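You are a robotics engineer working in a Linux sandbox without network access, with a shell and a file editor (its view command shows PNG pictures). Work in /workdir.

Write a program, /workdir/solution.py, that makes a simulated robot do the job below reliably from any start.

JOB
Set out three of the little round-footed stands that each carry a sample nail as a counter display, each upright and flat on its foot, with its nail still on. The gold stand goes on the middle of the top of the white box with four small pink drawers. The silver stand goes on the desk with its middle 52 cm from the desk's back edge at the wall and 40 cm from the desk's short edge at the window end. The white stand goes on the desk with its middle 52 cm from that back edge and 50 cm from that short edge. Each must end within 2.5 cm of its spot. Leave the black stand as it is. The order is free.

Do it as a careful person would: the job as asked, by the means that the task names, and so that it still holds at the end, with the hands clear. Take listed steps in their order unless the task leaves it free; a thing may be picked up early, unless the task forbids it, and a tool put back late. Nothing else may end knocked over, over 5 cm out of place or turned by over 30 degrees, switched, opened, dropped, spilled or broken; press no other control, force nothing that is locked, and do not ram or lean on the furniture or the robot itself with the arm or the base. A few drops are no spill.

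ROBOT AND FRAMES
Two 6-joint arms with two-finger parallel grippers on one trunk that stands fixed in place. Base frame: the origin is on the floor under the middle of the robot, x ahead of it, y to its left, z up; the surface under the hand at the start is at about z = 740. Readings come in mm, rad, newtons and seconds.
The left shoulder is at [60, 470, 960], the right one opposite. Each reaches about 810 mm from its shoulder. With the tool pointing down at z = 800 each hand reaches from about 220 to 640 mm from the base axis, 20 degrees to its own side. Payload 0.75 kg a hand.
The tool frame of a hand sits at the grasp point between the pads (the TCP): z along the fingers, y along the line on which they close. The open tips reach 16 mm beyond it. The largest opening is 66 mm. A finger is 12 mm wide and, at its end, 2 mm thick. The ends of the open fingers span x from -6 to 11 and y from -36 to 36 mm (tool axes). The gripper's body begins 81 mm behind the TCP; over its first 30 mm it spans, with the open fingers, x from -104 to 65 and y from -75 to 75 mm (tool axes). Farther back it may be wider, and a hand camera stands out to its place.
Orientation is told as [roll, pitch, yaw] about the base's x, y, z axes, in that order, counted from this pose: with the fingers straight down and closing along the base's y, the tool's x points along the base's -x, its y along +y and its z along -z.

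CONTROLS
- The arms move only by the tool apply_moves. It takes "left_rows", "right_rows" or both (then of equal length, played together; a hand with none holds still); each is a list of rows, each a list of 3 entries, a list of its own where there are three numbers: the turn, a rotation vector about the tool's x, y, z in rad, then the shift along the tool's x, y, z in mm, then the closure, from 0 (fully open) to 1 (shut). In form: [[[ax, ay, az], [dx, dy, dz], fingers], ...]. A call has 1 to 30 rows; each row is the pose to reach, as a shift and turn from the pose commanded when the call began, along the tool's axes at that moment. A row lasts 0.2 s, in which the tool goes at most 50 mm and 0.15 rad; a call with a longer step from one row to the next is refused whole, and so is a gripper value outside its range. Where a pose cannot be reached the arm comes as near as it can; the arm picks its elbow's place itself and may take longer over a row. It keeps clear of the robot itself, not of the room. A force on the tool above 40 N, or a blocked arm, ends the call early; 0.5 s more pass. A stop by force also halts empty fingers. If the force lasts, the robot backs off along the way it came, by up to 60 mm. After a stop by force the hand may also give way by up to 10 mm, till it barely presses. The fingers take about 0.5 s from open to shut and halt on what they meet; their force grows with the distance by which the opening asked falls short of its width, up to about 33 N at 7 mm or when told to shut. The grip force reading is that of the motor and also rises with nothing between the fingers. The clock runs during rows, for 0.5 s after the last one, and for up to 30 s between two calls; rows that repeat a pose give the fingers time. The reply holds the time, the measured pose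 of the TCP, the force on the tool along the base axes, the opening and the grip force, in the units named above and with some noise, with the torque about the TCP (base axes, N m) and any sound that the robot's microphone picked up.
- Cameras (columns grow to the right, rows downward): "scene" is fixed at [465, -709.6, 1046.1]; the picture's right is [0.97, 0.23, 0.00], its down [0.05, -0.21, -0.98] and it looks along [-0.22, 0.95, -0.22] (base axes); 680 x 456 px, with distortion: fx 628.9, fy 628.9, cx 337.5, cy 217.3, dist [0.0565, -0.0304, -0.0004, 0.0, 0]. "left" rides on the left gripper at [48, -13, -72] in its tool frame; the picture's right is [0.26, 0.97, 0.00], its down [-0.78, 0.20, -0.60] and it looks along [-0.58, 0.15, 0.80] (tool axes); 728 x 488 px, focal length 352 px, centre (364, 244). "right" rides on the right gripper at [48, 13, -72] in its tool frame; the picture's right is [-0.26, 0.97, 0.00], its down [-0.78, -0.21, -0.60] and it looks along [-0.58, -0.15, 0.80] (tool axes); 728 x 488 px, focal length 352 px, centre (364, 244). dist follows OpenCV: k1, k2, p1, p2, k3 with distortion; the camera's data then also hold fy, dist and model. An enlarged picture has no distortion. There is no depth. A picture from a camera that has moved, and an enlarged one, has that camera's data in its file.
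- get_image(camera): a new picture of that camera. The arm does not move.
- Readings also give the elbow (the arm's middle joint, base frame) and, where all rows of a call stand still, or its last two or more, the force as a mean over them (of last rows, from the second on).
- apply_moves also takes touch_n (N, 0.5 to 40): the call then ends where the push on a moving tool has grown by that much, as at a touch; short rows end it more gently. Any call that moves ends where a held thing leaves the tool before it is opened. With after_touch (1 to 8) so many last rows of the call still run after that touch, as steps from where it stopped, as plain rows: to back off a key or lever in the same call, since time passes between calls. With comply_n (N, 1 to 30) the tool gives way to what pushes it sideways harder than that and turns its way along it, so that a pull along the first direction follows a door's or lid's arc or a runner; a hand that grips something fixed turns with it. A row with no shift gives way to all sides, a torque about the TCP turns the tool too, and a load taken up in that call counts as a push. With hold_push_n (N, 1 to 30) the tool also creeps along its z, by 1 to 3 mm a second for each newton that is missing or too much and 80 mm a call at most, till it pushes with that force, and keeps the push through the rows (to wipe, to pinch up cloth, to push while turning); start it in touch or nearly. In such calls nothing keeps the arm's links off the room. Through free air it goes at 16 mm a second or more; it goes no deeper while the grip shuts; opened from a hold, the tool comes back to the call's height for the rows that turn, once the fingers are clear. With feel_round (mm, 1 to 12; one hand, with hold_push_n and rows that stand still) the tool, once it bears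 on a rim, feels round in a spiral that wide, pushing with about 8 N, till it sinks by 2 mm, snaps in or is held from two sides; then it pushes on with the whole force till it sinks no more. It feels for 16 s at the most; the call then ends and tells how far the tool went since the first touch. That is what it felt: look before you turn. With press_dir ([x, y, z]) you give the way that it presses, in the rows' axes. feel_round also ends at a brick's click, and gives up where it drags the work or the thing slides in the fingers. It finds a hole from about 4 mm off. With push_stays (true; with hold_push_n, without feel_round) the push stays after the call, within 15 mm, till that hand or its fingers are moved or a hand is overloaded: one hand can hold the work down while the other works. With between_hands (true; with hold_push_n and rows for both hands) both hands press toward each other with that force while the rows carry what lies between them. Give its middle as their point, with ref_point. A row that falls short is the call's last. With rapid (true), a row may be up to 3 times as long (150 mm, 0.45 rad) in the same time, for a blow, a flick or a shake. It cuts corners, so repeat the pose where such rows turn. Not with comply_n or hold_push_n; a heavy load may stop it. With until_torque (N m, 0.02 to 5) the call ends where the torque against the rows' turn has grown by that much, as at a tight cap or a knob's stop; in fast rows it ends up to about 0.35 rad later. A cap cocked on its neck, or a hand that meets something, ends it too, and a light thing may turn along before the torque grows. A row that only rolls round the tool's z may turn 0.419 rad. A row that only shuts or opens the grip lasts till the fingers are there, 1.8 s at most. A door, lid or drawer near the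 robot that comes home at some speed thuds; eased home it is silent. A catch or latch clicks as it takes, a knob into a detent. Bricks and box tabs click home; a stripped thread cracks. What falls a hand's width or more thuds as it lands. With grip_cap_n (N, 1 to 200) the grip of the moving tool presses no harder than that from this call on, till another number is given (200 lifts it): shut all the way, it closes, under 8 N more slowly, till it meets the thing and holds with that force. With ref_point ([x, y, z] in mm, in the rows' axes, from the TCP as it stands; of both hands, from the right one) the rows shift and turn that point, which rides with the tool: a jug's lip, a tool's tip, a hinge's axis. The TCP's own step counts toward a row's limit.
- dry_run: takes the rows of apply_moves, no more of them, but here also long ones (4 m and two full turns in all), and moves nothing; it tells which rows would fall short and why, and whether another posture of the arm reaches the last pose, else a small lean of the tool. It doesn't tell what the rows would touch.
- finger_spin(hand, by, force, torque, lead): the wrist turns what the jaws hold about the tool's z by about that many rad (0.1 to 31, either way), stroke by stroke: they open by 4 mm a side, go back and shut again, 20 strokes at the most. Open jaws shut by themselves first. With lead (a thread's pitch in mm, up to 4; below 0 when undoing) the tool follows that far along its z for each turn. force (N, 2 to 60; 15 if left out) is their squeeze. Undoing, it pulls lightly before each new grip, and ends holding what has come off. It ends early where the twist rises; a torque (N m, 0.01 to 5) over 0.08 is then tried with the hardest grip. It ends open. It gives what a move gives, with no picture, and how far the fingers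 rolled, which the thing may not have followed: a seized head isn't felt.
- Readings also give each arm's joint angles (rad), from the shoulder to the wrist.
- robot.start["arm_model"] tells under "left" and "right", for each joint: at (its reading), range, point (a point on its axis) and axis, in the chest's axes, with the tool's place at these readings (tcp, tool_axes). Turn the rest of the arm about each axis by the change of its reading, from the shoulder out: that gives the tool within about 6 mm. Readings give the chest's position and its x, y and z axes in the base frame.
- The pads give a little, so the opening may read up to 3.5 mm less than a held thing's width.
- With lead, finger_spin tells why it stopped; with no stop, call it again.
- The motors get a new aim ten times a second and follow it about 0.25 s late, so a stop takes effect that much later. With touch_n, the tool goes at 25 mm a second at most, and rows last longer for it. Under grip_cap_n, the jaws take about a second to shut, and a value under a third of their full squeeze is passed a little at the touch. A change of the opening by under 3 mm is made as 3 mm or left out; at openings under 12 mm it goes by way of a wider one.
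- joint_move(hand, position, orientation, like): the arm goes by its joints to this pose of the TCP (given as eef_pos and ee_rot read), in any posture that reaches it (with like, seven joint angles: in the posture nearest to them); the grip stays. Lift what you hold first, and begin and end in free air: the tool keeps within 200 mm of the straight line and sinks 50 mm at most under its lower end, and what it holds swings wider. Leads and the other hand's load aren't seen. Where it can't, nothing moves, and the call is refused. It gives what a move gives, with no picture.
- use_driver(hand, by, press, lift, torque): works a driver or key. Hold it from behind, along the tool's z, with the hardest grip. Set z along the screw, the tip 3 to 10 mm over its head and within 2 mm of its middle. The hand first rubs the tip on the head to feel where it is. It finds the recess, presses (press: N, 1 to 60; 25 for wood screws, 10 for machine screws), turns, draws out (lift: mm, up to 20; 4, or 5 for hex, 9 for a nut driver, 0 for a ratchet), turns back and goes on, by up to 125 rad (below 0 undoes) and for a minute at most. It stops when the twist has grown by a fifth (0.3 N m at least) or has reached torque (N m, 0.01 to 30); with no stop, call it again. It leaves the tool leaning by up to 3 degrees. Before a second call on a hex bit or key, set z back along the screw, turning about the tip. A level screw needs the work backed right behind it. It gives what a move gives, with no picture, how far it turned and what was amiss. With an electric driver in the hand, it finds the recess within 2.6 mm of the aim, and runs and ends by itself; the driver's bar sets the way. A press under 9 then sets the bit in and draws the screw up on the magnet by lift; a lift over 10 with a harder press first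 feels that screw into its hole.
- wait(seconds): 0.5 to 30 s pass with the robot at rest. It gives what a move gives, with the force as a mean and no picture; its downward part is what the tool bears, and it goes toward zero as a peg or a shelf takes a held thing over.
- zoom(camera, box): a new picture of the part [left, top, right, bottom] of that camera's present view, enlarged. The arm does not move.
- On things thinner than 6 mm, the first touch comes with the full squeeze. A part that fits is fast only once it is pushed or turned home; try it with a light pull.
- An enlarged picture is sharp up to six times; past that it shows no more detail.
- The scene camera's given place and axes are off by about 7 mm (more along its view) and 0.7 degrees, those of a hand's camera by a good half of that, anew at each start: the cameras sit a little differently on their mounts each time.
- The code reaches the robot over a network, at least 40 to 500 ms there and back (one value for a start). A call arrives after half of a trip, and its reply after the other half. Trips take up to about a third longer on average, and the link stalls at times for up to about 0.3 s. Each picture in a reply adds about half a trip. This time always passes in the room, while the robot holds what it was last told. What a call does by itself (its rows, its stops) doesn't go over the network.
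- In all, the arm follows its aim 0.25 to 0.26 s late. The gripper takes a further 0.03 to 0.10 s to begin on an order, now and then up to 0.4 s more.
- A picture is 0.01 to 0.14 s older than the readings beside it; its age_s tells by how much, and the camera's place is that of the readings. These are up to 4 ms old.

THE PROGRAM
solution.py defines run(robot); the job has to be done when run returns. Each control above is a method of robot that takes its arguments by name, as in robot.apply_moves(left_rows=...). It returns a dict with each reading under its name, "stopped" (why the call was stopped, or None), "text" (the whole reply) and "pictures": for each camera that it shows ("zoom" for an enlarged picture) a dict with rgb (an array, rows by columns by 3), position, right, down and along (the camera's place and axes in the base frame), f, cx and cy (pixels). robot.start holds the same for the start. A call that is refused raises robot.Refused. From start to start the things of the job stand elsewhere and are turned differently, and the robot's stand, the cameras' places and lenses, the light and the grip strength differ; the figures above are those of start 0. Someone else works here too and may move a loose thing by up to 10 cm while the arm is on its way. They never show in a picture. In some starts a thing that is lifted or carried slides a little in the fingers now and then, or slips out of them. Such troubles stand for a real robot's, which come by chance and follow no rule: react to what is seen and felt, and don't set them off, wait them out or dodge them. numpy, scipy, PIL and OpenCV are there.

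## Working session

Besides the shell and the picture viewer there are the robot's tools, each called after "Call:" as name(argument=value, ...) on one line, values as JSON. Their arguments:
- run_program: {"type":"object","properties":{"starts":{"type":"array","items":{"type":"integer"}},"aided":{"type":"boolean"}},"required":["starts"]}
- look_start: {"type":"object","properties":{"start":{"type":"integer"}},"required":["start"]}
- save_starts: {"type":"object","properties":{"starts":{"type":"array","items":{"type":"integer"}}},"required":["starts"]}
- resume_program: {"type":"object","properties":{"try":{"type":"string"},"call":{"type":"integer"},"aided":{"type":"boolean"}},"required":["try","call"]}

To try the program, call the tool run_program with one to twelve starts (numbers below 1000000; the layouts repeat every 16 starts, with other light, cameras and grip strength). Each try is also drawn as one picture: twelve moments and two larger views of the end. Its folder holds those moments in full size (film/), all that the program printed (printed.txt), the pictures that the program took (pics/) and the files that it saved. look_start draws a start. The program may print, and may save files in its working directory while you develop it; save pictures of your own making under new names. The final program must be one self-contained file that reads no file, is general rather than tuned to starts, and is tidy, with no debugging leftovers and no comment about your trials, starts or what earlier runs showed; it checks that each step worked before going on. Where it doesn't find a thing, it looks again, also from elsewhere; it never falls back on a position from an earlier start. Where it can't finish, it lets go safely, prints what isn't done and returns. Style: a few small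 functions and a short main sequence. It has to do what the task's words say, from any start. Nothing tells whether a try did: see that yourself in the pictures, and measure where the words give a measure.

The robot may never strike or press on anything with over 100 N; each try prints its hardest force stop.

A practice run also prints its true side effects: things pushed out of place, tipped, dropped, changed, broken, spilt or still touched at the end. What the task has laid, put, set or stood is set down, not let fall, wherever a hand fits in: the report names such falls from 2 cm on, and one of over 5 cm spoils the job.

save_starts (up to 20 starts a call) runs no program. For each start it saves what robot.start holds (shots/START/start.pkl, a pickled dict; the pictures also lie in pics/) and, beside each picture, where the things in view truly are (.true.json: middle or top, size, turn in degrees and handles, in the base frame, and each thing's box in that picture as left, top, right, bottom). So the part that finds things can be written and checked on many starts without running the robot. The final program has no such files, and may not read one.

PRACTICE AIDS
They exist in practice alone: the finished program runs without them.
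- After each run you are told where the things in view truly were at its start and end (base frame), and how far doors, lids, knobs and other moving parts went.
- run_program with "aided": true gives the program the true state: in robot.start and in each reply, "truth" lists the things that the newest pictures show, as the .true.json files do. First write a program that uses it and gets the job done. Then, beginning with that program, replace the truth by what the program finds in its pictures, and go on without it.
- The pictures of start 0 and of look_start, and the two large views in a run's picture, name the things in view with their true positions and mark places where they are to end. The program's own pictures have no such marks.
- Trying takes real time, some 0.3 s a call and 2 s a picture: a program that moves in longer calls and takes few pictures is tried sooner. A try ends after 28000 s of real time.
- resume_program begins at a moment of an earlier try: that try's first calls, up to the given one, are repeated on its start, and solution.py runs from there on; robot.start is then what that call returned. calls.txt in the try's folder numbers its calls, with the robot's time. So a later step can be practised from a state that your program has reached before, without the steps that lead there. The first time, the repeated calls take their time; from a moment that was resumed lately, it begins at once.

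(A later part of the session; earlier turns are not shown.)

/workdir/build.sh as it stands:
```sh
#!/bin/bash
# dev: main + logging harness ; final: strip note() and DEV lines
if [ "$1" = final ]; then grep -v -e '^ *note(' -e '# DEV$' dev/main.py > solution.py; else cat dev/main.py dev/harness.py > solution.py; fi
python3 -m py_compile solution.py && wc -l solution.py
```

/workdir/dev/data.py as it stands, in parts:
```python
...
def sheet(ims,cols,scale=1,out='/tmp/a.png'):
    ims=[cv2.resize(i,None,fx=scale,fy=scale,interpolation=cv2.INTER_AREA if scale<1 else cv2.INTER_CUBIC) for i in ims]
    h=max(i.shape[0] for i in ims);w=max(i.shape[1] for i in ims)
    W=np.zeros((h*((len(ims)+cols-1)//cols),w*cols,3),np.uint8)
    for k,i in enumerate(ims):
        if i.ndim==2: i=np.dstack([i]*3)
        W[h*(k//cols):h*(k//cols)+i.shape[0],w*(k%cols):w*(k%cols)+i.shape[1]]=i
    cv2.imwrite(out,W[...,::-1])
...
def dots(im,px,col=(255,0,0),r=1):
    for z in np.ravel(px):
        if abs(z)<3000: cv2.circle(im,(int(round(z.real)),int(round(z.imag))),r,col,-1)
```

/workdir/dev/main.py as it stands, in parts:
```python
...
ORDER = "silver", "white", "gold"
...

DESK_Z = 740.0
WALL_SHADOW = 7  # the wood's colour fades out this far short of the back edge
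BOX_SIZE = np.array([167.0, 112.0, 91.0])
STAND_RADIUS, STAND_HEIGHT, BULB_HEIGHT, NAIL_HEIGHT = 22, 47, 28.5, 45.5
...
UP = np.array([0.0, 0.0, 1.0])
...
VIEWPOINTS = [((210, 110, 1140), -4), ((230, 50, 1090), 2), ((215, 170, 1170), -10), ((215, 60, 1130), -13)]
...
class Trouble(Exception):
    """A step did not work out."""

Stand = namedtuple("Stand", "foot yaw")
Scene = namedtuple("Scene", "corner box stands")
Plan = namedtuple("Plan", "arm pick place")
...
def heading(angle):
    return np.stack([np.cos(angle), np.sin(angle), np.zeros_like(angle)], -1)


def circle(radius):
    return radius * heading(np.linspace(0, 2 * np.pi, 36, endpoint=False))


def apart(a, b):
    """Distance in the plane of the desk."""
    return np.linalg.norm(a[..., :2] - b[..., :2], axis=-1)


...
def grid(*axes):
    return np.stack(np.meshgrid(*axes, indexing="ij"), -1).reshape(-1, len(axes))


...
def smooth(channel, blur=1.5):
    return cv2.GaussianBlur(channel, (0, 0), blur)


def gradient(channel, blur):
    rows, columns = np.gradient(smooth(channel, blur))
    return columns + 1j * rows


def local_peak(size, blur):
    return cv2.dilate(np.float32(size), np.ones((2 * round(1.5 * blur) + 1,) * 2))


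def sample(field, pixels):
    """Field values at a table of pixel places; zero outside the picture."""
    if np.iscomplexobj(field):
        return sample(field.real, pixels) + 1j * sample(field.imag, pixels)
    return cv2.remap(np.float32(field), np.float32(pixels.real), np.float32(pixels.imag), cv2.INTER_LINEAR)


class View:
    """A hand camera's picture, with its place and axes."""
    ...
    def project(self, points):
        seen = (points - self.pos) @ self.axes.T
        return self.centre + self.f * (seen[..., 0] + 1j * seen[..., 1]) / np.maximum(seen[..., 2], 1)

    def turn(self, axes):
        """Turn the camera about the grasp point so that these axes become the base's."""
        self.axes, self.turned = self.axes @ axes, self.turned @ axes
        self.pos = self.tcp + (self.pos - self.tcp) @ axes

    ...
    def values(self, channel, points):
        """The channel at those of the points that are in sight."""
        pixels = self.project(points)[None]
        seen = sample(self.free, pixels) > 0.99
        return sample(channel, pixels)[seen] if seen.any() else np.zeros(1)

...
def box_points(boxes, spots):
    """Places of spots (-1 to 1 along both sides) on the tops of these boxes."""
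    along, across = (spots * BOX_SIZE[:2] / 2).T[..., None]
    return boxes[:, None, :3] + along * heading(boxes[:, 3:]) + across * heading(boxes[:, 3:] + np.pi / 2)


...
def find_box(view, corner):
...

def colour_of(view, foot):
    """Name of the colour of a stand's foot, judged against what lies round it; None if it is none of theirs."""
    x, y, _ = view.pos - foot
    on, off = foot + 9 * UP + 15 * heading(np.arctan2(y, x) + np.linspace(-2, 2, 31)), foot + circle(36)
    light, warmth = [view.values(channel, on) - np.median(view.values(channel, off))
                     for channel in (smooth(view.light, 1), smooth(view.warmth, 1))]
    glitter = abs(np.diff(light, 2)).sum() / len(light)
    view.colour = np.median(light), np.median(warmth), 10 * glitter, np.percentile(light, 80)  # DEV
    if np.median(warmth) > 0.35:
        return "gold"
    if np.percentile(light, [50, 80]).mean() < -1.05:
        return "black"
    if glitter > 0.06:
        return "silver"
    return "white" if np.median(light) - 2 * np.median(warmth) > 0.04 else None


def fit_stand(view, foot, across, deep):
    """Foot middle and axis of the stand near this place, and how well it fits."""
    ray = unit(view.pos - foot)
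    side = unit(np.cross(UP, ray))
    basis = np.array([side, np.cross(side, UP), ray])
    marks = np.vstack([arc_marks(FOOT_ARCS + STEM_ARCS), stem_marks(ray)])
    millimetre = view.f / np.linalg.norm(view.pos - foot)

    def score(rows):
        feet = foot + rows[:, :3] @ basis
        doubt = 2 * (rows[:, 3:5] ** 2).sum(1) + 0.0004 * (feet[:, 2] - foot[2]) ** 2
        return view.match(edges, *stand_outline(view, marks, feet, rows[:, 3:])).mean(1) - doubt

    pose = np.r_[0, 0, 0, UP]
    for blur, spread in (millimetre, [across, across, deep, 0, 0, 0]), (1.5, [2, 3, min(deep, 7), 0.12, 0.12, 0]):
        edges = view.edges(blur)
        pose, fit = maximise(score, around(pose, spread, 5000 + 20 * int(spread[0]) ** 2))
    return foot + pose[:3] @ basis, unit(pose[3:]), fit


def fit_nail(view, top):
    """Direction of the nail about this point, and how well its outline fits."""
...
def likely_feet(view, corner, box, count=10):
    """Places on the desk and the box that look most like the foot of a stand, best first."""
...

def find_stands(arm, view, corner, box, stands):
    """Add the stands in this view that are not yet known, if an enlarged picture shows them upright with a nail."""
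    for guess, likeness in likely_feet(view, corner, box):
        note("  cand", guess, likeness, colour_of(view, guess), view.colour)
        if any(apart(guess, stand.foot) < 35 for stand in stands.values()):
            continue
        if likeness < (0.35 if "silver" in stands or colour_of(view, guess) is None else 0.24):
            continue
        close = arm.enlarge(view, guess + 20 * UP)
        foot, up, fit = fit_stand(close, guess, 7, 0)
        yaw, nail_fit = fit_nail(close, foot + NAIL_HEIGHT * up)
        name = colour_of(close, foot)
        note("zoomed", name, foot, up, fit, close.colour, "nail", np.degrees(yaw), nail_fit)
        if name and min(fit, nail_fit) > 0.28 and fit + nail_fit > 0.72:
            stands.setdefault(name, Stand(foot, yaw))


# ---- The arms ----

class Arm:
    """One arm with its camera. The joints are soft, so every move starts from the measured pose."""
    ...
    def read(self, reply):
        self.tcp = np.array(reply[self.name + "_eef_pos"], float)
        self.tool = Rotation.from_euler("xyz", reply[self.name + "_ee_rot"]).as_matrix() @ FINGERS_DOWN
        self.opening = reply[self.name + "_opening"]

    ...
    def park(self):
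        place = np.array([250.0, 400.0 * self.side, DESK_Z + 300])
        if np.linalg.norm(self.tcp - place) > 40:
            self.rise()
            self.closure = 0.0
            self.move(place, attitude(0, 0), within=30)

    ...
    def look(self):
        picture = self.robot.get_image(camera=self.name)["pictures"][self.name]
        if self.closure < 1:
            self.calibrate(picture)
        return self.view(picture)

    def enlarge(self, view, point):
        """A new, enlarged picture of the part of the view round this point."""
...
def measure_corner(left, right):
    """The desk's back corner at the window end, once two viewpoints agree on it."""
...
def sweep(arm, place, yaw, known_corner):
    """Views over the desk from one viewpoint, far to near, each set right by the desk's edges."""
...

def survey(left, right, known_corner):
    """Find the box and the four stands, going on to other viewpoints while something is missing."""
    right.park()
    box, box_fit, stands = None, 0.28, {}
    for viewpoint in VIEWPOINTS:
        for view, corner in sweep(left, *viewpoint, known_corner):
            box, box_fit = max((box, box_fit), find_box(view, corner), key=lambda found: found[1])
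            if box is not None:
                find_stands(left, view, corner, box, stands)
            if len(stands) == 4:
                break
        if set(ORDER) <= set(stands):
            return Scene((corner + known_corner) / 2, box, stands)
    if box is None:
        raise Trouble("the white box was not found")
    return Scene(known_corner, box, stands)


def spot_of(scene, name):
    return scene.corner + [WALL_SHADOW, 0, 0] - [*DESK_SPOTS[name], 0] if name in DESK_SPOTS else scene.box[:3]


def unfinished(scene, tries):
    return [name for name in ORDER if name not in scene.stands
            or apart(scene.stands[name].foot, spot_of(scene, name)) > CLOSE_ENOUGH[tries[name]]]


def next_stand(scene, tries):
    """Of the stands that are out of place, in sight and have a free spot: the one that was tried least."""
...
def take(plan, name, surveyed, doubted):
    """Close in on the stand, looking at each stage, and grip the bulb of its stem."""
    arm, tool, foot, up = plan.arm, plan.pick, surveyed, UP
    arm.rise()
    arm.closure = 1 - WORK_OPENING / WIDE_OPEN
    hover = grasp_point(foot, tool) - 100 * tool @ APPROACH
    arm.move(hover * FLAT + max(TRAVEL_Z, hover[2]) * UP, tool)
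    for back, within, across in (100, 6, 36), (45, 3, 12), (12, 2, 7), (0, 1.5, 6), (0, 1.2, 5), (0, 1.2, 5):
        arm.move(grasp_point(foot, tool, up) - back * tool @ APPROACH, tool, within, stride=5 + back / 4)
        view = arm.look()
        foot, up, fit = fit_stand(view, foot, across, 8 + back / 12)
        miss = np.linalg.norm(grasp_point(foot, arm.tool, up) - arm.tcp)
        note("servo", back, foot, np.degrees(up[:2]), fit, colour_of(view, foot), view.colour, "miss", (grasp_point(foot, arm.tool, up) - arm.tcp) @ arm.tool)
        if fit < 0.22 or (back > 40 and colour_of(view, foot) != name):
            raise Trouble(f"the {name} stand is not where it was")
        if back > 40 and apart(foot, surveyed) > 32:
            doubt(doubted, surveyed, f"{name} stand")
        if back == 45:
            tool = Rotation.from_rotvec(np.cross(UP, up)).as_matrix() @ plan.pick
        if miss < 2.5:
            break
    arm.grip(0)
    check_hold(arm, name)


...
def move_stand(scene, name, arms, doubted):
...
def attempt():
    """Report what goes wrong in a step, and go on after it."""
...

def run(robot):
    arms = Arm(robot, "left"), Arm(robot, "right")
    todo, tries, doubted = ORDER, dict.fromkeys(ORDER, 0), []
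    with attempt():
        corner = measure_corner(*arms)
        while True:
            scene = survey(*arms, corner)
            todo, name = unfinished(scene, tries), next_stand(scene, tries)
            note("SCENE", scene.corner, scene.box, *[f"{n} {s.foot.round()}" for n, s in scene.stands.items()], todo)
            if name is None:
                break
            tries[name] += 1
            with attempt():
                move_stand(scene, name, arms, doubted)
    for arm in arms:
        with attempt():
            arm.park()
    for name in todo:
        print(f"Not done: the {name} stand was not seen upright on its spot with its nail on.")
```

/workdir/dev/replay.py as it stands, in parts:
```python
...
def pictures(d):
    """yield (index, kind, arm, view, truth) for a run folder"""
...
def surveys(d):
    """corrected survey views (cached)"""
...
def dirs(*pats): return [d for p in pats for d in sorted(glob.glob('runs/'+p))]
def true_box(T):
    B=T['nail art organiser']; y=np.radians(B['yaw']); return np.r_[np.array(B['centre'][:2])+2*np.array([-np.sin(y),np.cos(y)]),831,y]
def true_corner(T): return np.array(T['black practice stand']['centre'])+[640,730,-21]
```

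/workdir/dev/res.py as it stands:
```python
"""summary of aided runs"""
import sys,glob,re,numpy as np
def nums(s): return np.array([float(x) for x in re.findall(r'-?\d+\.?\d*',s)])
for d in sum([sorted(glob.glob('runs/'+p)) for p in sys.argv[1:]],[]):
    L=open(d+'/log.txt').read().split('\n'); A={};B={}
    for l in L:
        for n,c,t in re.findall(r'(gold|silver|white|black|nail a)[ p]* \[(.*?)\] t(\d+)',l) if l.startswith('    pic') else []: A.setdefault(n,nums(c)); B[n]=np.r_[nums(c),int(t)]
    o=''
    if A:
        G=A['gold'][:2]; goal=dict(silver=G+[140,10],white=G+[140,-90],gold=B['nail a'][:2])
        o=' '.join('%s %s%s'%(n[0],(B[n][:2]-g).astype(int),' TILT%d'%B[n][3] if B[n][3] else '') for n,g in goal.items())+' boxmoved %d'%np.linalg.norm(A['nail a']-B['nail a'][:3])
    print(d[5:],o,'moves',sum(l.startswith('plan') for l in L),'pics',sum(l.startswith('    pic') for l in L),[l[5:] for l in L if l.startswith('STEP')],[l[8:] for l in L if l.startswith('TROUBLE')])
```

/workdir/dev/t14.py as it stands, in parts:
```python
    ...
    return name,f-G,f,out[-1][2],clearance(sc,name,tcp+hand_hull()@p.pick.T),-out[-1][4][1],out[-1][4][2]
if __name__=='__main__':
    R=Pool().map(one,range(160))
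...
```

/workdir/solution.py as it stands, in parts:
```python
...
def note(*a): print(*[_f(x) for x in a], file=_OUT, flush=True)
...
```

View /tmp/a.png

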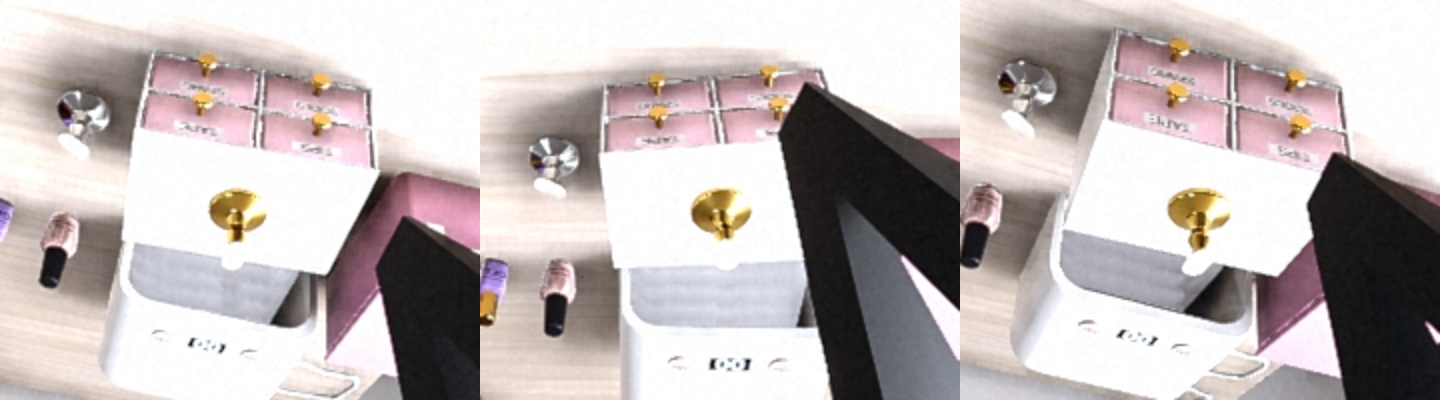

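```bash
cd /workdir; for d in runs/008* runs/012* runs/013*; do echo -n "${d:14} $(grep '^box' $d/log.txt | head -2 | awk '{printf "%s ",$NF}')| "; done; echo; grep -e '^zoomed' -e '^SCENE' runs/013_start234/log.txt | sed 's/\[ */[/g' | awk '/^SCENE/{print "S";next}{if($9>0.24)print $2,$3,$4,$9,"nail",$NF}' | head -40 | tr '\n' ';'; python3 - <<'EOF'
import sys; sys.path.insert(0,'dev')
from replay import *
from main import *
ims=[]
V=list(surveys('runs/013_start234'))
i,v,T=V[3]; print(i,true_box(T)); b,f=find_box(v,true_corner(T)); print(b,f)
steps = np.linspace(-0.92, 0.92, 12); rim = np.vstack([grid([-1, 1], steps), grid([-1, 1], steps)[:, ::-1]])
im=np.uint8(v.rgb).copy(); dots(im,v.project(box_points(b[None],rim)[0]),r=1); ims.append(im)
i,v,T=[x for x in V if x[2]['white practice stand']['centre'][0]>480][3]; ims.append(np.uint8(v.rgb))
sheet(ims,2)
EOF
```

```text
103 0.45 0.43 | 106 0.58 0.48 | 107 0.43 0.43 | 108 0.46 0.44 | 110 0.60 0.59 | 111 0.47 0.32 | 112 0.52 0.45 | 114 0.43 0.44 | 130 0.42 0.40 | 131 0.50 0.38 | 133 0.49 0.42 | 97 0.53 0.50 | 200 0.47 0.48 | 201 0.64 0.63 | 202 0.32 0.39 | 203 0.47 0.43 | 204 0.48 0.49 | 205 0.61 0.61 | 206 0.59 0.59 | 207 0.53 0.52 | 208 0.49 0.41 | 209 0.51 0.50 | 210 0.50 0.48 | 211 0.47 0.36 | 214 0.55 0.53 | 218 0.58 0.54 | 222 0.59 0.58 | 234 0.37 0.18 | 250 0.57 0.55 | 266 0.62 0.51 | 
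gold [399.3 39.3 0.65 nail 0.29;white [420.8 -173.0 0.45 nail 0.48;silver [399.9 -62.0 0.47 nail 0.31;black [420.3 -284.0 0.58 nail 0.12;S;gold [400.0 39.0 0.66 nail 0.28;black [421.4 -284.7 0.55 nail 0.40;silver [533.0 48.9 0.47 nail 0.63;white [418.6 -172.1 0.45 nail 0.44;S;gold [400.0 39.0 0.66 nail 0.30;black [421.6 -285.1 0.53 nail 0.38;silver [532.9 48.9 0.48 nail 0.63;None [536.3 -52.4 0.41 nail 0.06;None [535.6 -51.3 0.44 nail 0.04;None [534.1 -51.2 0.40 nail 0.07;None [534.6 -49.5 0.49 nail 0.06;None [534.7 -50.1 0.34 nail 0.06;None [533.8 -49.4 0.46 nail 0.07;None [532.5 -49.3 0.38 nail 0.05;None [531.6 -48.5 0.40 nail 0.05;None [535.9 -51.1 0.45 nail 0.06;white [535.6 -50.2 0.47 nail 0.14;white [534.4 -49.3 0.52 nail 0.27;None [536.6 -53.6 0.43 nail 0.05;white [535.9 -52.2 0.50 nail 0.19;white [535.7 -48.5 0.48 nail 0.13;None [535.2 -51.6 0.43 nail 0.06;None [534.1 -51.4 0.48 nail 0.10;S;9 [504.   181.14 831.    -1.5 ]
[509.78 181.3  831.     1.65] 0.3556375068572524
```

View /tmp/a.png

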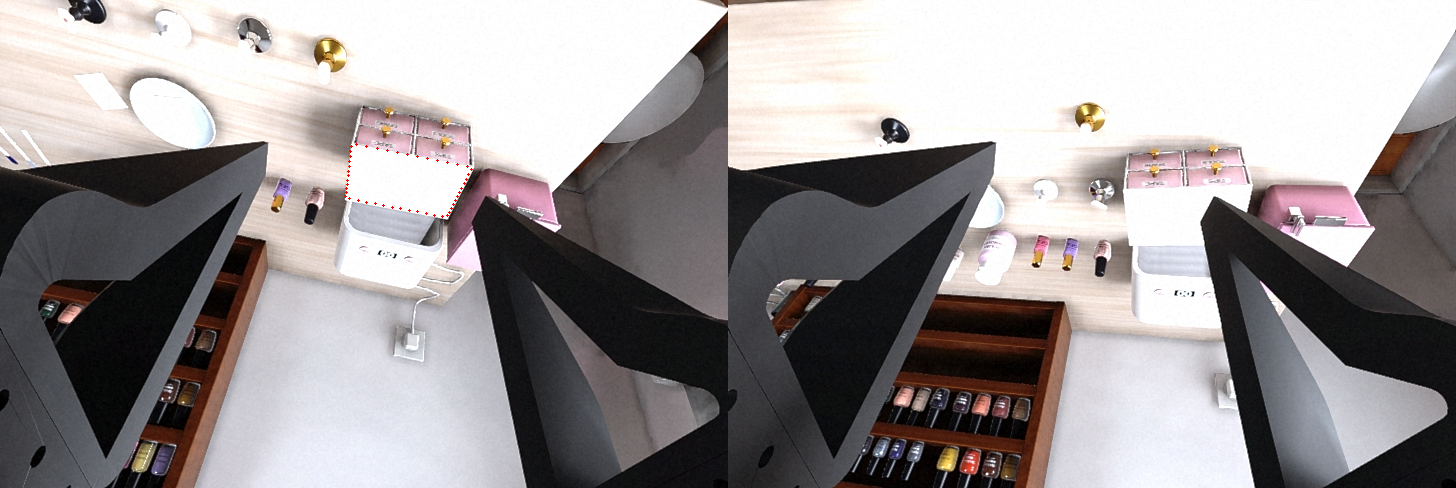

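Call:
save_starts(starts=[300,301,302,303,304,305,306,307,308,309,310,311,312,313,314,315,316,317,318,319])

```text
shots/300: start.pkl, pics/000_scene.true.json, pics/000_right.true.json, pics/000_left.true.json
shots/301: start.pkl, pics/000_scene.true.json, pics/000_right.true.json, pics/000_left.true.json
shots/302: start.pkl, pics/000_scene.true.json, pics/000_right.true.json, pics/000_left.true.json
shots/303: start.pkl, pics/000_scene.true.json, pics/000_right.true.json, pics/000_left.true.json
shots/304: start.pkl, pics/000_scene.true.json, pics/000_right.true.json, pics/000_left.true.json
shots/305: start.pkl, pics/000_scene.true.json, pics/000_right.true.json, pics/000_left.true.json
shots/306: start.pkl, pics/000_scene.true.json, pics/000_right.true.json, pics/000_left.true.json
shots/307: start.pkl, pics/000_scene.true.json, pics/000_right.true.json, pics/000_left.true.json
shots/308: start.pkl, pics/000_scene.true.json, pics/000_right.true.json, pics/000_left.true.json
shots/309: start.pkl, pics/000_scene.true.json, pics/000_right.true.json, pics/000_left.true.json
shots/310: start.pkl, pics/000_scene.true.json, pics/000_right.true.json, pics/000_left.true.json
shots/311: start.pkl, pics/000_scene.true.json, pics/000_right.true.json, pics/000_left.true.json
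shots/312: start.pkl, pics/000_scene.true.json, pics/000_right.true.json, pics/000_left.true.json
shots/313: start.pkl, pics/000_scene.true.json, pics/000_right.true.json, pics/000_left.true.json
shots/314: start.pkl, pics/000_scene.true.json, pics/000_right.true.json, pics/000_left.true.json
shots/315: start.pkl, pics/000_scene.true.json, pics/000_right.true.json, pics/000_left.true.json
shots/316: start.pkl, pics/000_scene.true.json, pics/000_right.true.json, pics/000_left.true.json
shots/317: start.pkl, pics/000_scene.true.json, pics/000_right.true.json, pics/000_left.true.json
shots/318: start.pkl, pics/000_scene.true.json, pics/000_right.true.json, pics/000_left.true.json
shots/319: start.pkl, pics/000_scene.true.json, pics/000_right.true.json, pics/000_left.true.json
```

```bash
cd /workdir
cat > dev/scan.py <<'EOF'
"""camera statistics of saved starts"""
import sys,glob,pickle,numpy as np,cv2
sys.path.insert(0,'dev')
from main import *
R=[]
for f in glob.glob('shots/*/start.pkl')+glob.glob('runs/013_start234/log.pkl'):
    s=pickle.load(open(f,'rb')); s=s[0] if isinstance(s,tuple) else s; k=int(f.split('/')[1].split('start')[-1])
    for h in('left','right'):
        v=View(s['pictures'][h],np.array(s[h+'_eef_pos'])); g=v.rgb.mean(2); top=v.rgb[:130]
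        hp=g-cv2.GaussianBlur(g,(0,0),1.2); e=np.percentile(abs(gradient(g,0.5)),99.7)/np.percentile(abs(gradient(g,3)),99.7)
        R.append((k,h[0],(top.min(2)>246).mean(),np.percentile(g[:130],70),np.median(abs(hp[:130]))/np.median(g[:130])*100,e,np.median(v.warmth[:130]),np.median(v.pinkness[:130])))
print(len(R)//2,'starts')
for name,c,sg in('saturated',2,-1),('dark',3,1),('noisy',4,-1),('blurry',5,1),('warm',6,-1),('cold',6,1),('pink',7,-1),('green',7,1):
    print(name,' '.join('%d%s:%.2f'%(r[0],r[1],r[c]) for r in sorted(R,key=lambda r:sg*r[c])[:8]))
EOF
python3 dev/scan.py
```

```text
41 starts
saturated 234l:0.62 3l:0.14 310r:0.09 313r:0.07 9r:0.06 19r:0.04 317r:0.04 3r:0.04
dark 17r:132.67 12r:138.33 16r:151.67 311r:152.00 315l:152.67 5r:153.67 0r:155.00 317l:157.00
noisy 17r:1.11 12r:0.99 19l:0.97 2l:0.90 4l:0.87 12l:0.87 17l:0.87 312r:0.87
blurry 7l:2.36 10l:2.39 314r:2.41 303l:2.41 1l:2.44 0r:2.46 6l:2.48 316r:2.49
warm 306l:0.20 13r:0.19 6l:0.18 317l:0.17 306r:0.17 6r:0.17 0r:0.16 312l:0.15
cold 9l:-0.07 313r:-0.04 305l:-0.04 308r:-0.03 8l:-0.03 12l:-0.02 313l:-0.02 315r:-0.01
pink 305l:0.05 309l:0.05 309r:0.04 301r:0.04 313l:0.04 301l:0.04 300l:0.03 9r:0.03
green 12l:-0.02 6l:-0.02 305r:-0.01 3r:-0.01 307r:-0.01 16l:-0.01 306l:-0.00 316r:-0.00
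```

```bash
cd /workdir; grep -e '^zoomed' runs/013_start234/log.txt | sed 's/\[ */[/g' | awk '$9>0.3 && $3+0==0 && ($2=="None"||$2=="white"){print $2,$9,$10,$11,$12,$13,$(NF-1),$NF}' | tr '\n' ';'; echo; echo "stand fits of all zooms, by 0.02 bins: true-looking (nail>0.4) / rest"; cat runs/00[89]*/log.txt runs/01*/log.txt | grep '^zoomed' | sed 's/\[ */[/g' | awk '{b=int($9*50)/50; if($NF>0.4)a[b]++; else c[b]++} END{for(b=9;b<22;b++)printf "%.2f:%d/%d ",b/50,a[b/50],c[b/50]}'; echo; python3 - <<'EOF'
import sys; sys.path.insert(0,'dev')
from replay import *
from main import *
V=list(surveys('runs/013_start234'))
i,view,T=V[3]; b,f=find_box(view,true_corner(T)); boxes=b[None]
steps = np.linspace(-0.92, 0.92, 12); rim = np.vstack([grid([-1, 1], steps), grid([-1, 1], steps)[:, ::-1]]); onward = rim + 0.01 * np.trunc(rim[:, ::-1]) * [1, -1]
for floor in .02,.01:
    slope = gradient(view.light - view.pinkness, 2); slope *= view.free / (local_peak(abs(slope), 2) + floor / 2)
    pixels = view.project(box_points(boxes, rim))
    inward = (sample(slope, pixels) * np.exp(-1j * np.angle(view.project(box_points(boxes, onward)) - pixels))).imag
    print((inward*abs(inward)).reshape(4,-1).mean(1))
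face = grid(np.linspace(-0.86, 0.86, 8), np.linspace(-0.8, 0.8, 5)); p=view.project(box_points(boxes, face))
print([float(abs(sample(c,p)-sample(c,p).mean()).mean().round(3)) for c in(view.light,3*view.warmth)])
EOF
```

```text
white 0.45 [0.08 -0.07 0.06 0.08] 4.4 0.48;white 0.45 [0.03 -0.05 0.08 0.03] 2.45 0.44;None 0.41 [0.00 -0.00 0.04 0.00] -152.9 0.06;None 0.44 [0.00 -0.00 0.05 0.00] 162.0 0.04;None 0.40 [0.00 -0.00 0.04 0.00] 154.5 0.07;None 0.49 [0.00 -0.00 0.04 0.00] -163.9 0.06;None 0.34 [0.00 -0.00 0.04 0.00] 170.3 0.06;None 0.46 [0.00 -0.00 0.04 0.00] 163.4 0.07;None 0.38 [0.00 -0.00 0.03 0.00] -7.5 0.05;None 0.40 [0.00 -0.00 0.03 0.00] 0.10 0.05;None 0.45 [0.00 -0.00 0.05 0.00] 161.5 0.06;white 0.47 [0.02 -0.05 0.07 0.02] 6.3 0.14;white 0.52 [0.05 -0.07 0.05 0.05] 176.6 0.27;None 0.43 [0.00 -0.00 0.07 0.00] 150.6 0.05;white 0.50 [0.02 -0.05 0.05 0.02] -4.7 0.19;white 0.48 [0.01 -0.03 0.05 0.01] 175.2 0.13;None 0.43 [0.00 -0.00 0.04 0.00] 20.7 0.06;None 0.48 [0.00 -0.00 0.04 0.00] -158.5 0.10;
stand fits of all zooms, by 0.02 bins: true-looking (nail>0.4) / rest
0.18:1/70 0.20:1/54 0.22:2/25 0.24:0/14 0.26:0/9 0.28:0/3 0.30:0/0 0.32:0/0 0.34:0/1 0.36:0/0 0.38:2/1 0.40:10/4 0.42:25/3 
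[0.43 0.43 0.21 0.43]
[0.48 0.44 0.25 0.5 ]
[0.003000000026077032, 0.006000000052154064]
```

```bash
cd /workdir; python3 - <<'EOF'
import glob,re,numpy as np
def nums(s): return np.array([float(x) for x in re.findall(r'-?\d+\.?\d*',s)])
F=[];first=[];col={}
for d in sorted(glob.glob('runs/00[89]*')+glob.glob('runs/01*')):
    L=open(d+'/log.txt').read().split('\n'); B=nums([l for l in L if l.startswith('SCENE')][0])[3:5]; k=0
    for l in L:
        if l.startswith('corner'): k=0
        if l.startswith('box'):
            x=nums(l); ok=np.linalg.norm(x[:2]-B)<15
            if not ok: F.append((x[4],k,d[14:]))
            if k==0: first.append((x[4],bool(ok),d[14:]))
            k+=1
        if l.startswith('zoomed') and nums(l)[6]>.34: col.setdefault(l.split()[1],[]).append(nums(l)[7:11])
print([(float(a),b,c) for a,b,c in sorted(F)[-8:]]); print([(float(a),b,c) for a,b,c in sorted(first) if c!='234'][:8])
for n,v in col.items():
    v=np.array(v); r=lambda a:'%.2f..%.2f'%(a.min(),a.max()); print(n,len(v),'dark',r((v[:,0]+v[:,3])/2),'warm',r(v[:,1]),'glit',r(v[:,2]))
EOF
```

```text
[(0.2, 4, '234'), (0.2, 4, '234'), (0.2, 4, '234'), (0.22, 2, '234'), (0.22, 4, '234'), (0.22, 4, '234'), (0.23, 1, '234'), (0.26, 1, '234')]
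[(0.28, True, '202'), (0.29, True, '202'), (0.3, True, '202'), (0.32, True, '202'), (0.32, True, '202'), (0.32, True, '209'), (0.32, True, '209'), (0.35, True, '209')]
gold 191 dark -1.11..0.01 warm 0.74..1.10 glit 0.32..1.30
white 195 dark 0.01..0.37 warm -0.21..-0.02 glit 0.04..0.25
black 193 dark -1.81..-1.09 warm -0.26..-0.02 glit 0.47..2.92
silver 193 dark -0.98..0.28 warm -0.12..0.10 glit 1.00..4.50
None 11 dark 0.00..0.00 warm -0.00..-0.00 glit 0.03..0.07
```

```bash
cd /workdir; cat > dev/t18.py <<'EOF'
"""polar samples of the feet of all logged stands (zooms and close views)"""
from replay import *
import re
from main import *
from multiprocessing import Pool
def nums(s): return np.array([float(x) for x in re.findall(r'-?\d+\.?\d*',s)])
RAD=np.array([11,13,15,17,19.]); Z=np.interp(RAD,[8.3,22],[12.4,5.3])
def one(d):
    W={};out=[]
    for l in open(d+'/log.txt').read().split('\n'):
        if l.startswith('    pic'): k=int(l.split()[1])
        if l.startswith('corner'): R0=Rotation.from_rotvec(nums(l)[6:9],degrees=True).as_matrix()
        if l.startswith('align'): R=R0@Rotation.from_rotvec(nums(l)[:3],degrees=True).as_matrix()
        if l.startswith('plan'): name=l.split()[1]
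        if l.startswith('zoomed') and nums(l)[6]>.34: W[k]=l.split()[1].replace('None','white'),nums(l)[:3],R
        if l.startswith('servo') and nums(l)[0]>40 and nums(l)[6]>.25: W[k]=name,nums(l)[1:4],np.eye(3)
    for i,n,a,v,T in pictures(d):
        if i in W:
            name,foot,R=W[i]; v.turn(R); x,y,_=v.pos-foot
            on=foot+Z[:,None,None]*UP+RAD[:,None,None]*heading(np.arctan2(y,x)+np.linspace(-2,2,31))
            L=smooth(v.light,1); out.append((d[14:],n,name,sample(L,v.project(on))-np.median(v.values(L,foot+circle(36))),sample(v.free,v.project(on))>.99))
    return out
if __name__=='__main__':
    if not os.path.exists('/tmp/feet.pkl'): pickle.dump(sum(Pool(2).map(one,dirs('008*','009*','01*')),[]),open('/tmp/feet.pkl','wb'))
    D=pickle.load(open('/tmp/feet.pkl','rb'))
    for fn,f in dict(old=lambda a,m:np.percentile(a[2][m[2]],[50,80]).mean(),lin=lambda a,m:np.log(np.exp(a[m]).mean()),p65=lambda a,m:np.percentile(a[m],65),p75=lambda a,m:np.percentile(a[m],75),p85=lambda a,m:np.percentile(a[m],85),r75=lambda a,m:np.percentile(a[2][m[2]],75),iqr=lambda a,m:np.ptp(np.percentile(a[m],[20,72])),mix=lambda a,m:np.percentile(a[m],[15,72])@[-.5,1]).items():
        print(fn,*['%s/%s %s'%(nm,k[0],np.percentile([f(a,m) for _,n,name,a,m in D if name==nm and n==k],[0,2,98,100])) for nm,k in(('black','zoom'),('silver','zoom'),('silver','get_image'))])
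EOF
OMP_NUM_THREADS=1 python3 dev/t18.py
```

```text
old black/z [-1.82 -1.8  -1.37 -1.09] silver/z [-0.96 -0.88  0.25  0.27] silver/g [-0.49 -0.46  0.32  0.51]
lin black/z [-1.82 -1.79 -1.25 -1.07] silver/z [-0.97 -0.92  0.1   0.21] silver/g [-0.69 -0.56  0.21  0.38]
p65 black/z [-1.84 -1.83 -1.4  -1.02] silver/z [-0.93 -0.89  0.22  0.25] silver/g [-0.56 -0.54  0.33  0.56]
p75 black/z [-1.75 -1.74 -1.32 -0.9 ] silver/z [-0.81 -0.78  0.31  0.35] silver/g [-0.34 -0.31  0.39  0.6 ]
p85 black/z [-1.68 -1.64 -1.11 -0.58] silver/z [-0.63 -0.6   0.54  0.57] silver/g [-0.22 -0.21  0.56  0.63]
r75 black/z [-1.75 -1.74 -1.33 -0.97] silver/z [-0.86 -0.82  0.31  0.33] silver/g [-0.44 -0.36  0.41  0.62]
iqr black/z [0.17 0.19 0.51 0.55] silver/z [0.27 0.29 1.33 1.45] silver/g [0.34 0.36 1.65 1.75]
mix black/z [-0.77 -0.76 -0.41 -0.12] silver/z [-0.24 -0.23  0.85  0.9 ] silver/g [0.06 0.15 0.8  1.01]
```

```bash
cd /workdir; cp dev/main.py dev/main_013.py; python3 - <<'EOF'
p='dev/main.py'; s=open(p).read()
def rep(a,b):
    global s
    assert s.count(a)==1,(s.count(a),a); s=s.replace(a,b)
def between(a,b,new):
    global s
    i=s.index(a); j=s.index(b,i) if b else len(s); s=s[:i]+new+s[j:]
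rep('''Stand = namedtuple("Stand", "foot yaw")
''','''Colour = namedtuple("Colour", "name shade")
Stand = namedtuple("Stand", "foot yaw nail_fit colour")
''')
rep('''
DESK_Z = 740.0
''','''CLEAR_FIT = 0.28  # a nail or box that fits its outline less well is looked at again from elsewhere

DESK_Z = 740.0
''')
between("def colour_of","def fit_stand",'''def colour_of(view, foot):
    """Colour of a stand's foot, judged against what lies round it; it has no name if it is none of theirs."""
    x, y, _ = view.pos - foot
    on, off = foot + 9 * UP + 15 * heading(np.arctan2(y, x) + np.linspace(-2, 2, 31)), foot + circle(36)
    light, warmth = [view.values(channel, on) - np.median(view.values(channel, off))
                     for channel in (smooth(view.light, 1), smooth(view.warmth, 1))]
    shade = np.percentile(light, [50, 80]).mean()
    glitter = abs(np.diff(light, 2)).sum() / len(light)
    glaring = np.median(view.values(view.rgb.min(2), on)) > 240
    signs = {"gold": np.median(warmth) > 0.35, "black": shade < -1.05, "silver": glitter > 0.06,
             "white": glaring or np.median(light) - 2 * np.median(warmth) > 0.04}
    return Colour(next((name for name in signs if signs[name]), None), shade)


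''')
between("def find_stands","# ---- The arms",'''def by_name(sightings):
    """Of each stand the sighting that shows its nail best. Of the two glossy stands, the darker is the black one."""
    distinct = []
    for stand in sorted(sightings, key=lambda stand: -stand.nail_fit):
        if all(apart(stand.foot, other.foot) > 35 for other in distinct):
            distinct.append(stand)
    stands = {stand.colour.name: stand for stand in reversed(distinct)}
    glossy = [stand for stand in distinct if stand.colour.name in ("black", "silver")][:2]
    if len(glossy) == 2:
        stands["black"], stands["silver"] = sorted(glossy, key=lambda stand: stand.colour.shade)
    return stands


def settled(stand):
    return stand.nail_fit > CLEAR_FIT or stand.colour.name == "black"


def find_stands(arm, view, corner, box, sightings):
    """Enlarge the likely places in this view that are not yet settled, and add the upright stands seen there."""
    for guess, likeness in likely_feet(view, corner, box):
        name = colour_of(view, guess).name
        sought = name and not {name, "silver"} <= set(by_name(sightings))
        known = any(apart(guess, stand.foot) < 35 for stand in sightings if settled(stand))
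        note("  cand", guess, likeness, name)
        if known or likeness < (0.24 if sought else 0.35):
            continue
        close = arm.enlarge(view, guess + 20 * UP)
        foot, up, fit = fit_stand(close, guess, 7, 0)
        stand = Stand(foot, *fit_nail(close, foot + NAIL_HEIGHT * up), colour_of(close, foot))
        note("zoomed", stand.colour.name, foot, up, fit, stand.colour.shade, "nail", np.degrees(stand.yaw), stand.nail_fit)
        if stand.colour.name and fit > (0.28 if stand.nail_fit > 0.45 else 0.35):
            sightings.append(stand)


''')
between("def survey(","def spot_of",'''def survey(left, right, known_corner):
    """Find the box and the stands, going on to other viewpoints while something is missing or unclear."""
    right.park()
    box, box_fit, sightings, corner, clear = None, 0.2, [], known_corner, False
    for viewpoint in VIEWPOINTS:
        for view, corner in sweep(left, *viewpoint, known_corner):
            box, box_fit = max((box, box_fit), find_box(view, corner), key=lambda found: found[1])
            if box is not None:
                find_stands(left, view, corner, box, sightings)
            stands = by_name(sightings)
            clear = box_fit > CLEAR_FIT and all(name in stands and settled(stands[name]) for name in ORDER)
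            if clear and "black" in stands:
                break
        if clear:
            break
    if box is None:
        raise Trouble("the white box was not found")
    return Scene((corner + known_corner) / 2, box, by_name(sightings))


''')
rep("fit, colour_of(view, foot), view.colour, \"miss\"","fit, *colour_of(view, foot), \"miss\"")
rep("colour_of(view, foot) != name","colour_of(view, foot).name != name")
between("def run(robot)",None,'''def report(scene, tries):
    """Print what the last survey did not show as done."""
    for name in ORDER:
        if scene is None or name in unfinished(scene, tries):
            print(f"Not done: the {name} stand was not seen upright on its spot.")
        elif not settled(scene.stands[name]):
            print(f"The {name} stand is on its spot, but its nail could not be made out.")


def run(robot):
    arms = Arm(robot, "left"), Arm(robot, "right")
    scene, tries, doubted = None, dict.fromkeys(ORDER, 0), []
    with attempt():
        corner = measure_corner(*arms)
        while True:
            scene = survey(*arms, corner)
            name = next_stand(scene, tries)
            note("SCENE", scene.corner, scene.box, *[f"{n} {s.foot.round()}" for n, s in scene.stands.items()], unfinished(scene, tries))
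            if name is None:
                break
            tries[name] += 1
            with attempt():
                move_stand(scene, name, arms, doubted)
    for arm in arms:
        with attempt():
            arm.park()
    report(scene, tries)
''')
open(p,'w').write(s)
EOF
cat > dev/faults.py <<'EOF'

# ---- overexpose every picture ----
_vi = View.__init__
def _over(self, picture, tcp):
    _vi(self, {**picture, 'rgb': np.clip(picture['rgb'] * 1.28, 0, 253).round()}, tcp)
View.__init__ = _over
EOF
./build.sh; cp solution.py /tmp/plain.py
```

```text
889 solution.py
```

Call:
run_program(starts=[234], aided=true)

```text
start 234: the program ran to its end; ended at 611 s after 427 calls; force stops 0; side effects: none; picture: runs/015_start234/film.png
truly, at the start (base frame, mm): gold practice stand middle [390.0, 40.0, 761.0], turned -90.0 degrees; nail art organiser middle [502.0, 181.0, 785.0], turned -86.0 degrees; silver practice stand middle [390.0, -60.0, 761.0], turned -90.0 degrees; white practice stand middle [410.0, -170.0, 761.0], turned -90.0 degrees; natural practice nail middle [390.0, -60.0, 782.0], turned -90.0 degrees; rough-edged practice nail middle [410.0, -170.0, 782.0], turned -90.0 degrees; natural practice nail middle [390.0, 40.0, 782.0], turned -90.0 degrees; tape drawer middle [502.0, 140.0, 800.0], slid to 0.0 (shut 0.0, open 75.0); used practice nail middle [410.0, -280.0, 782.0], turned -90.0 degrees; tips drawer middle [496.0, 222.0, 800.0], slid to 0.0 (shut 0.0, open 75.0); spare drawer middle [502.0, 140.0, 757.0], slid to 0.0 (shut 0.0, open 75.0); black practice stand middle [410.0, -280.0, 761.0], turned -90.0 degrees; tools drawer middle [496.0, 222.0, 757.0], slid to 0.0 (shut 0.0, open 75.0); case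 catch middle [499.0, 333.0, 842.0], turned to 0.0 degrees (shut 0.0, open 90.0); pad dish middle [552.0, -200.0, 748.0], turned -90.0 degrees; cotton pad middle [552.0, -200.0, 745.0], its own corners [[518.0, -181.0, 745.0], [527.0, -230.0, 745.0], [586.0, -219.0, 745.0], [577.0, -170.0, 745.0]], 100% lying open
truly, at the end (base frame, mm): gold practice stand middle [502.0, 182.0, 852.0], turned -92.0 degrees; nail art organiser middle [502.0, 181.0, 785.0], turned -86.0 degrees; silver practice stand middle [539.0, 50.0, 761.0], turned -42.0 degrees; manicure desk top [655.0, -500.0, 740.0], turned -90.0 degrees; white practice stand middle [526.0, -49.0, 761.0], turned -87.0 degrees; case catch middle [499.0, 333.0, 842.0], turned to 0.0 degrees (shut 0.0, open 90.0); used practice nail middle [410.0, -280.0, 782.0], turned -90.0 degrees; black practice stand middle [410.0, -280.0, 761.0], turned -90.0 degrees; natural practice nail middle [502.0, 182.0, 873.0], turned -92.0 degrees; tips drawer middle [496.0, 222.0, 800.0], slid to 0.0 (shut 0.0, open 75.0); case lid middle [588.0, 375.0, 832.0], turned to -0.0 degrees (shut 0.0, open 100.0); tools drawer middle [496.0, 222.0, 757.0], slid to 0.0 (shut 0.0, open 75.0); tape drawer middle [502.0, 140.0, 800.0], slid to 0.0 (shut 0.0, open 75.0); travel case middle [583.0, 375.0, 788.0], turned -90.0 degrees; cotton pad middle [550.0, -320.0, 741.0], its own corners [[513.0, -307.0, 741.0], [530.0, -354.0, 741.0], [587.0, -333.0, 741.0], [570.0, -286.0, 741.0]], 100% lying open
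truly, parts that move: tape drawer slides from 0 (shut) to 75 (open) mm: 0 at the start, 0 to 0 on the way, 0 at the end; tips drawer slides from 0 (shut) to 75 (open) mm: 0 at the start, 0 to 0 on the way, 0 at the end; spare drawer slides from 0 (shut) to 75 (open) mm: 0 at the start, 0 to 0 on the way, 0 at the end; tools drawer slides from 0 (shut) to 75 (open) mm: 0 at the start, 0 to 0 on the way, 0 at the end; case catch turns from 0 (shut) to 90 (open) degrees: 0 at the start, 0 to 0 on the way, 0 at the end; sixty second key slides from 0 (shut) to 2 (open) mm: -0 at the start, -0 to -0 on the way, -0 at the end; case lid turns from 0 (shut) to 100 (open) degrees: -0 at the start, -0 to -0 on the way, -0 at the end; dispenser lid turns from 0 (shut) to 125 (open) degrees: 0 at the start, 0 to 0 on the way, 0 at the end
```

```bash
cd /workdir; ls -d runs/01[45]*; python3 dev/res.py '015*' | cut -c1-120; cat dev/faults.py >> solution.py; python3 -m py_compile solution.py
```

```text
runs/015_start234
015_start234 s [9 0] w [-4  1] g [0 1] boxmoved 0 moves 4 pics 179 ['2.23 4.3 [504.4 180.1 831.9]'] []
```

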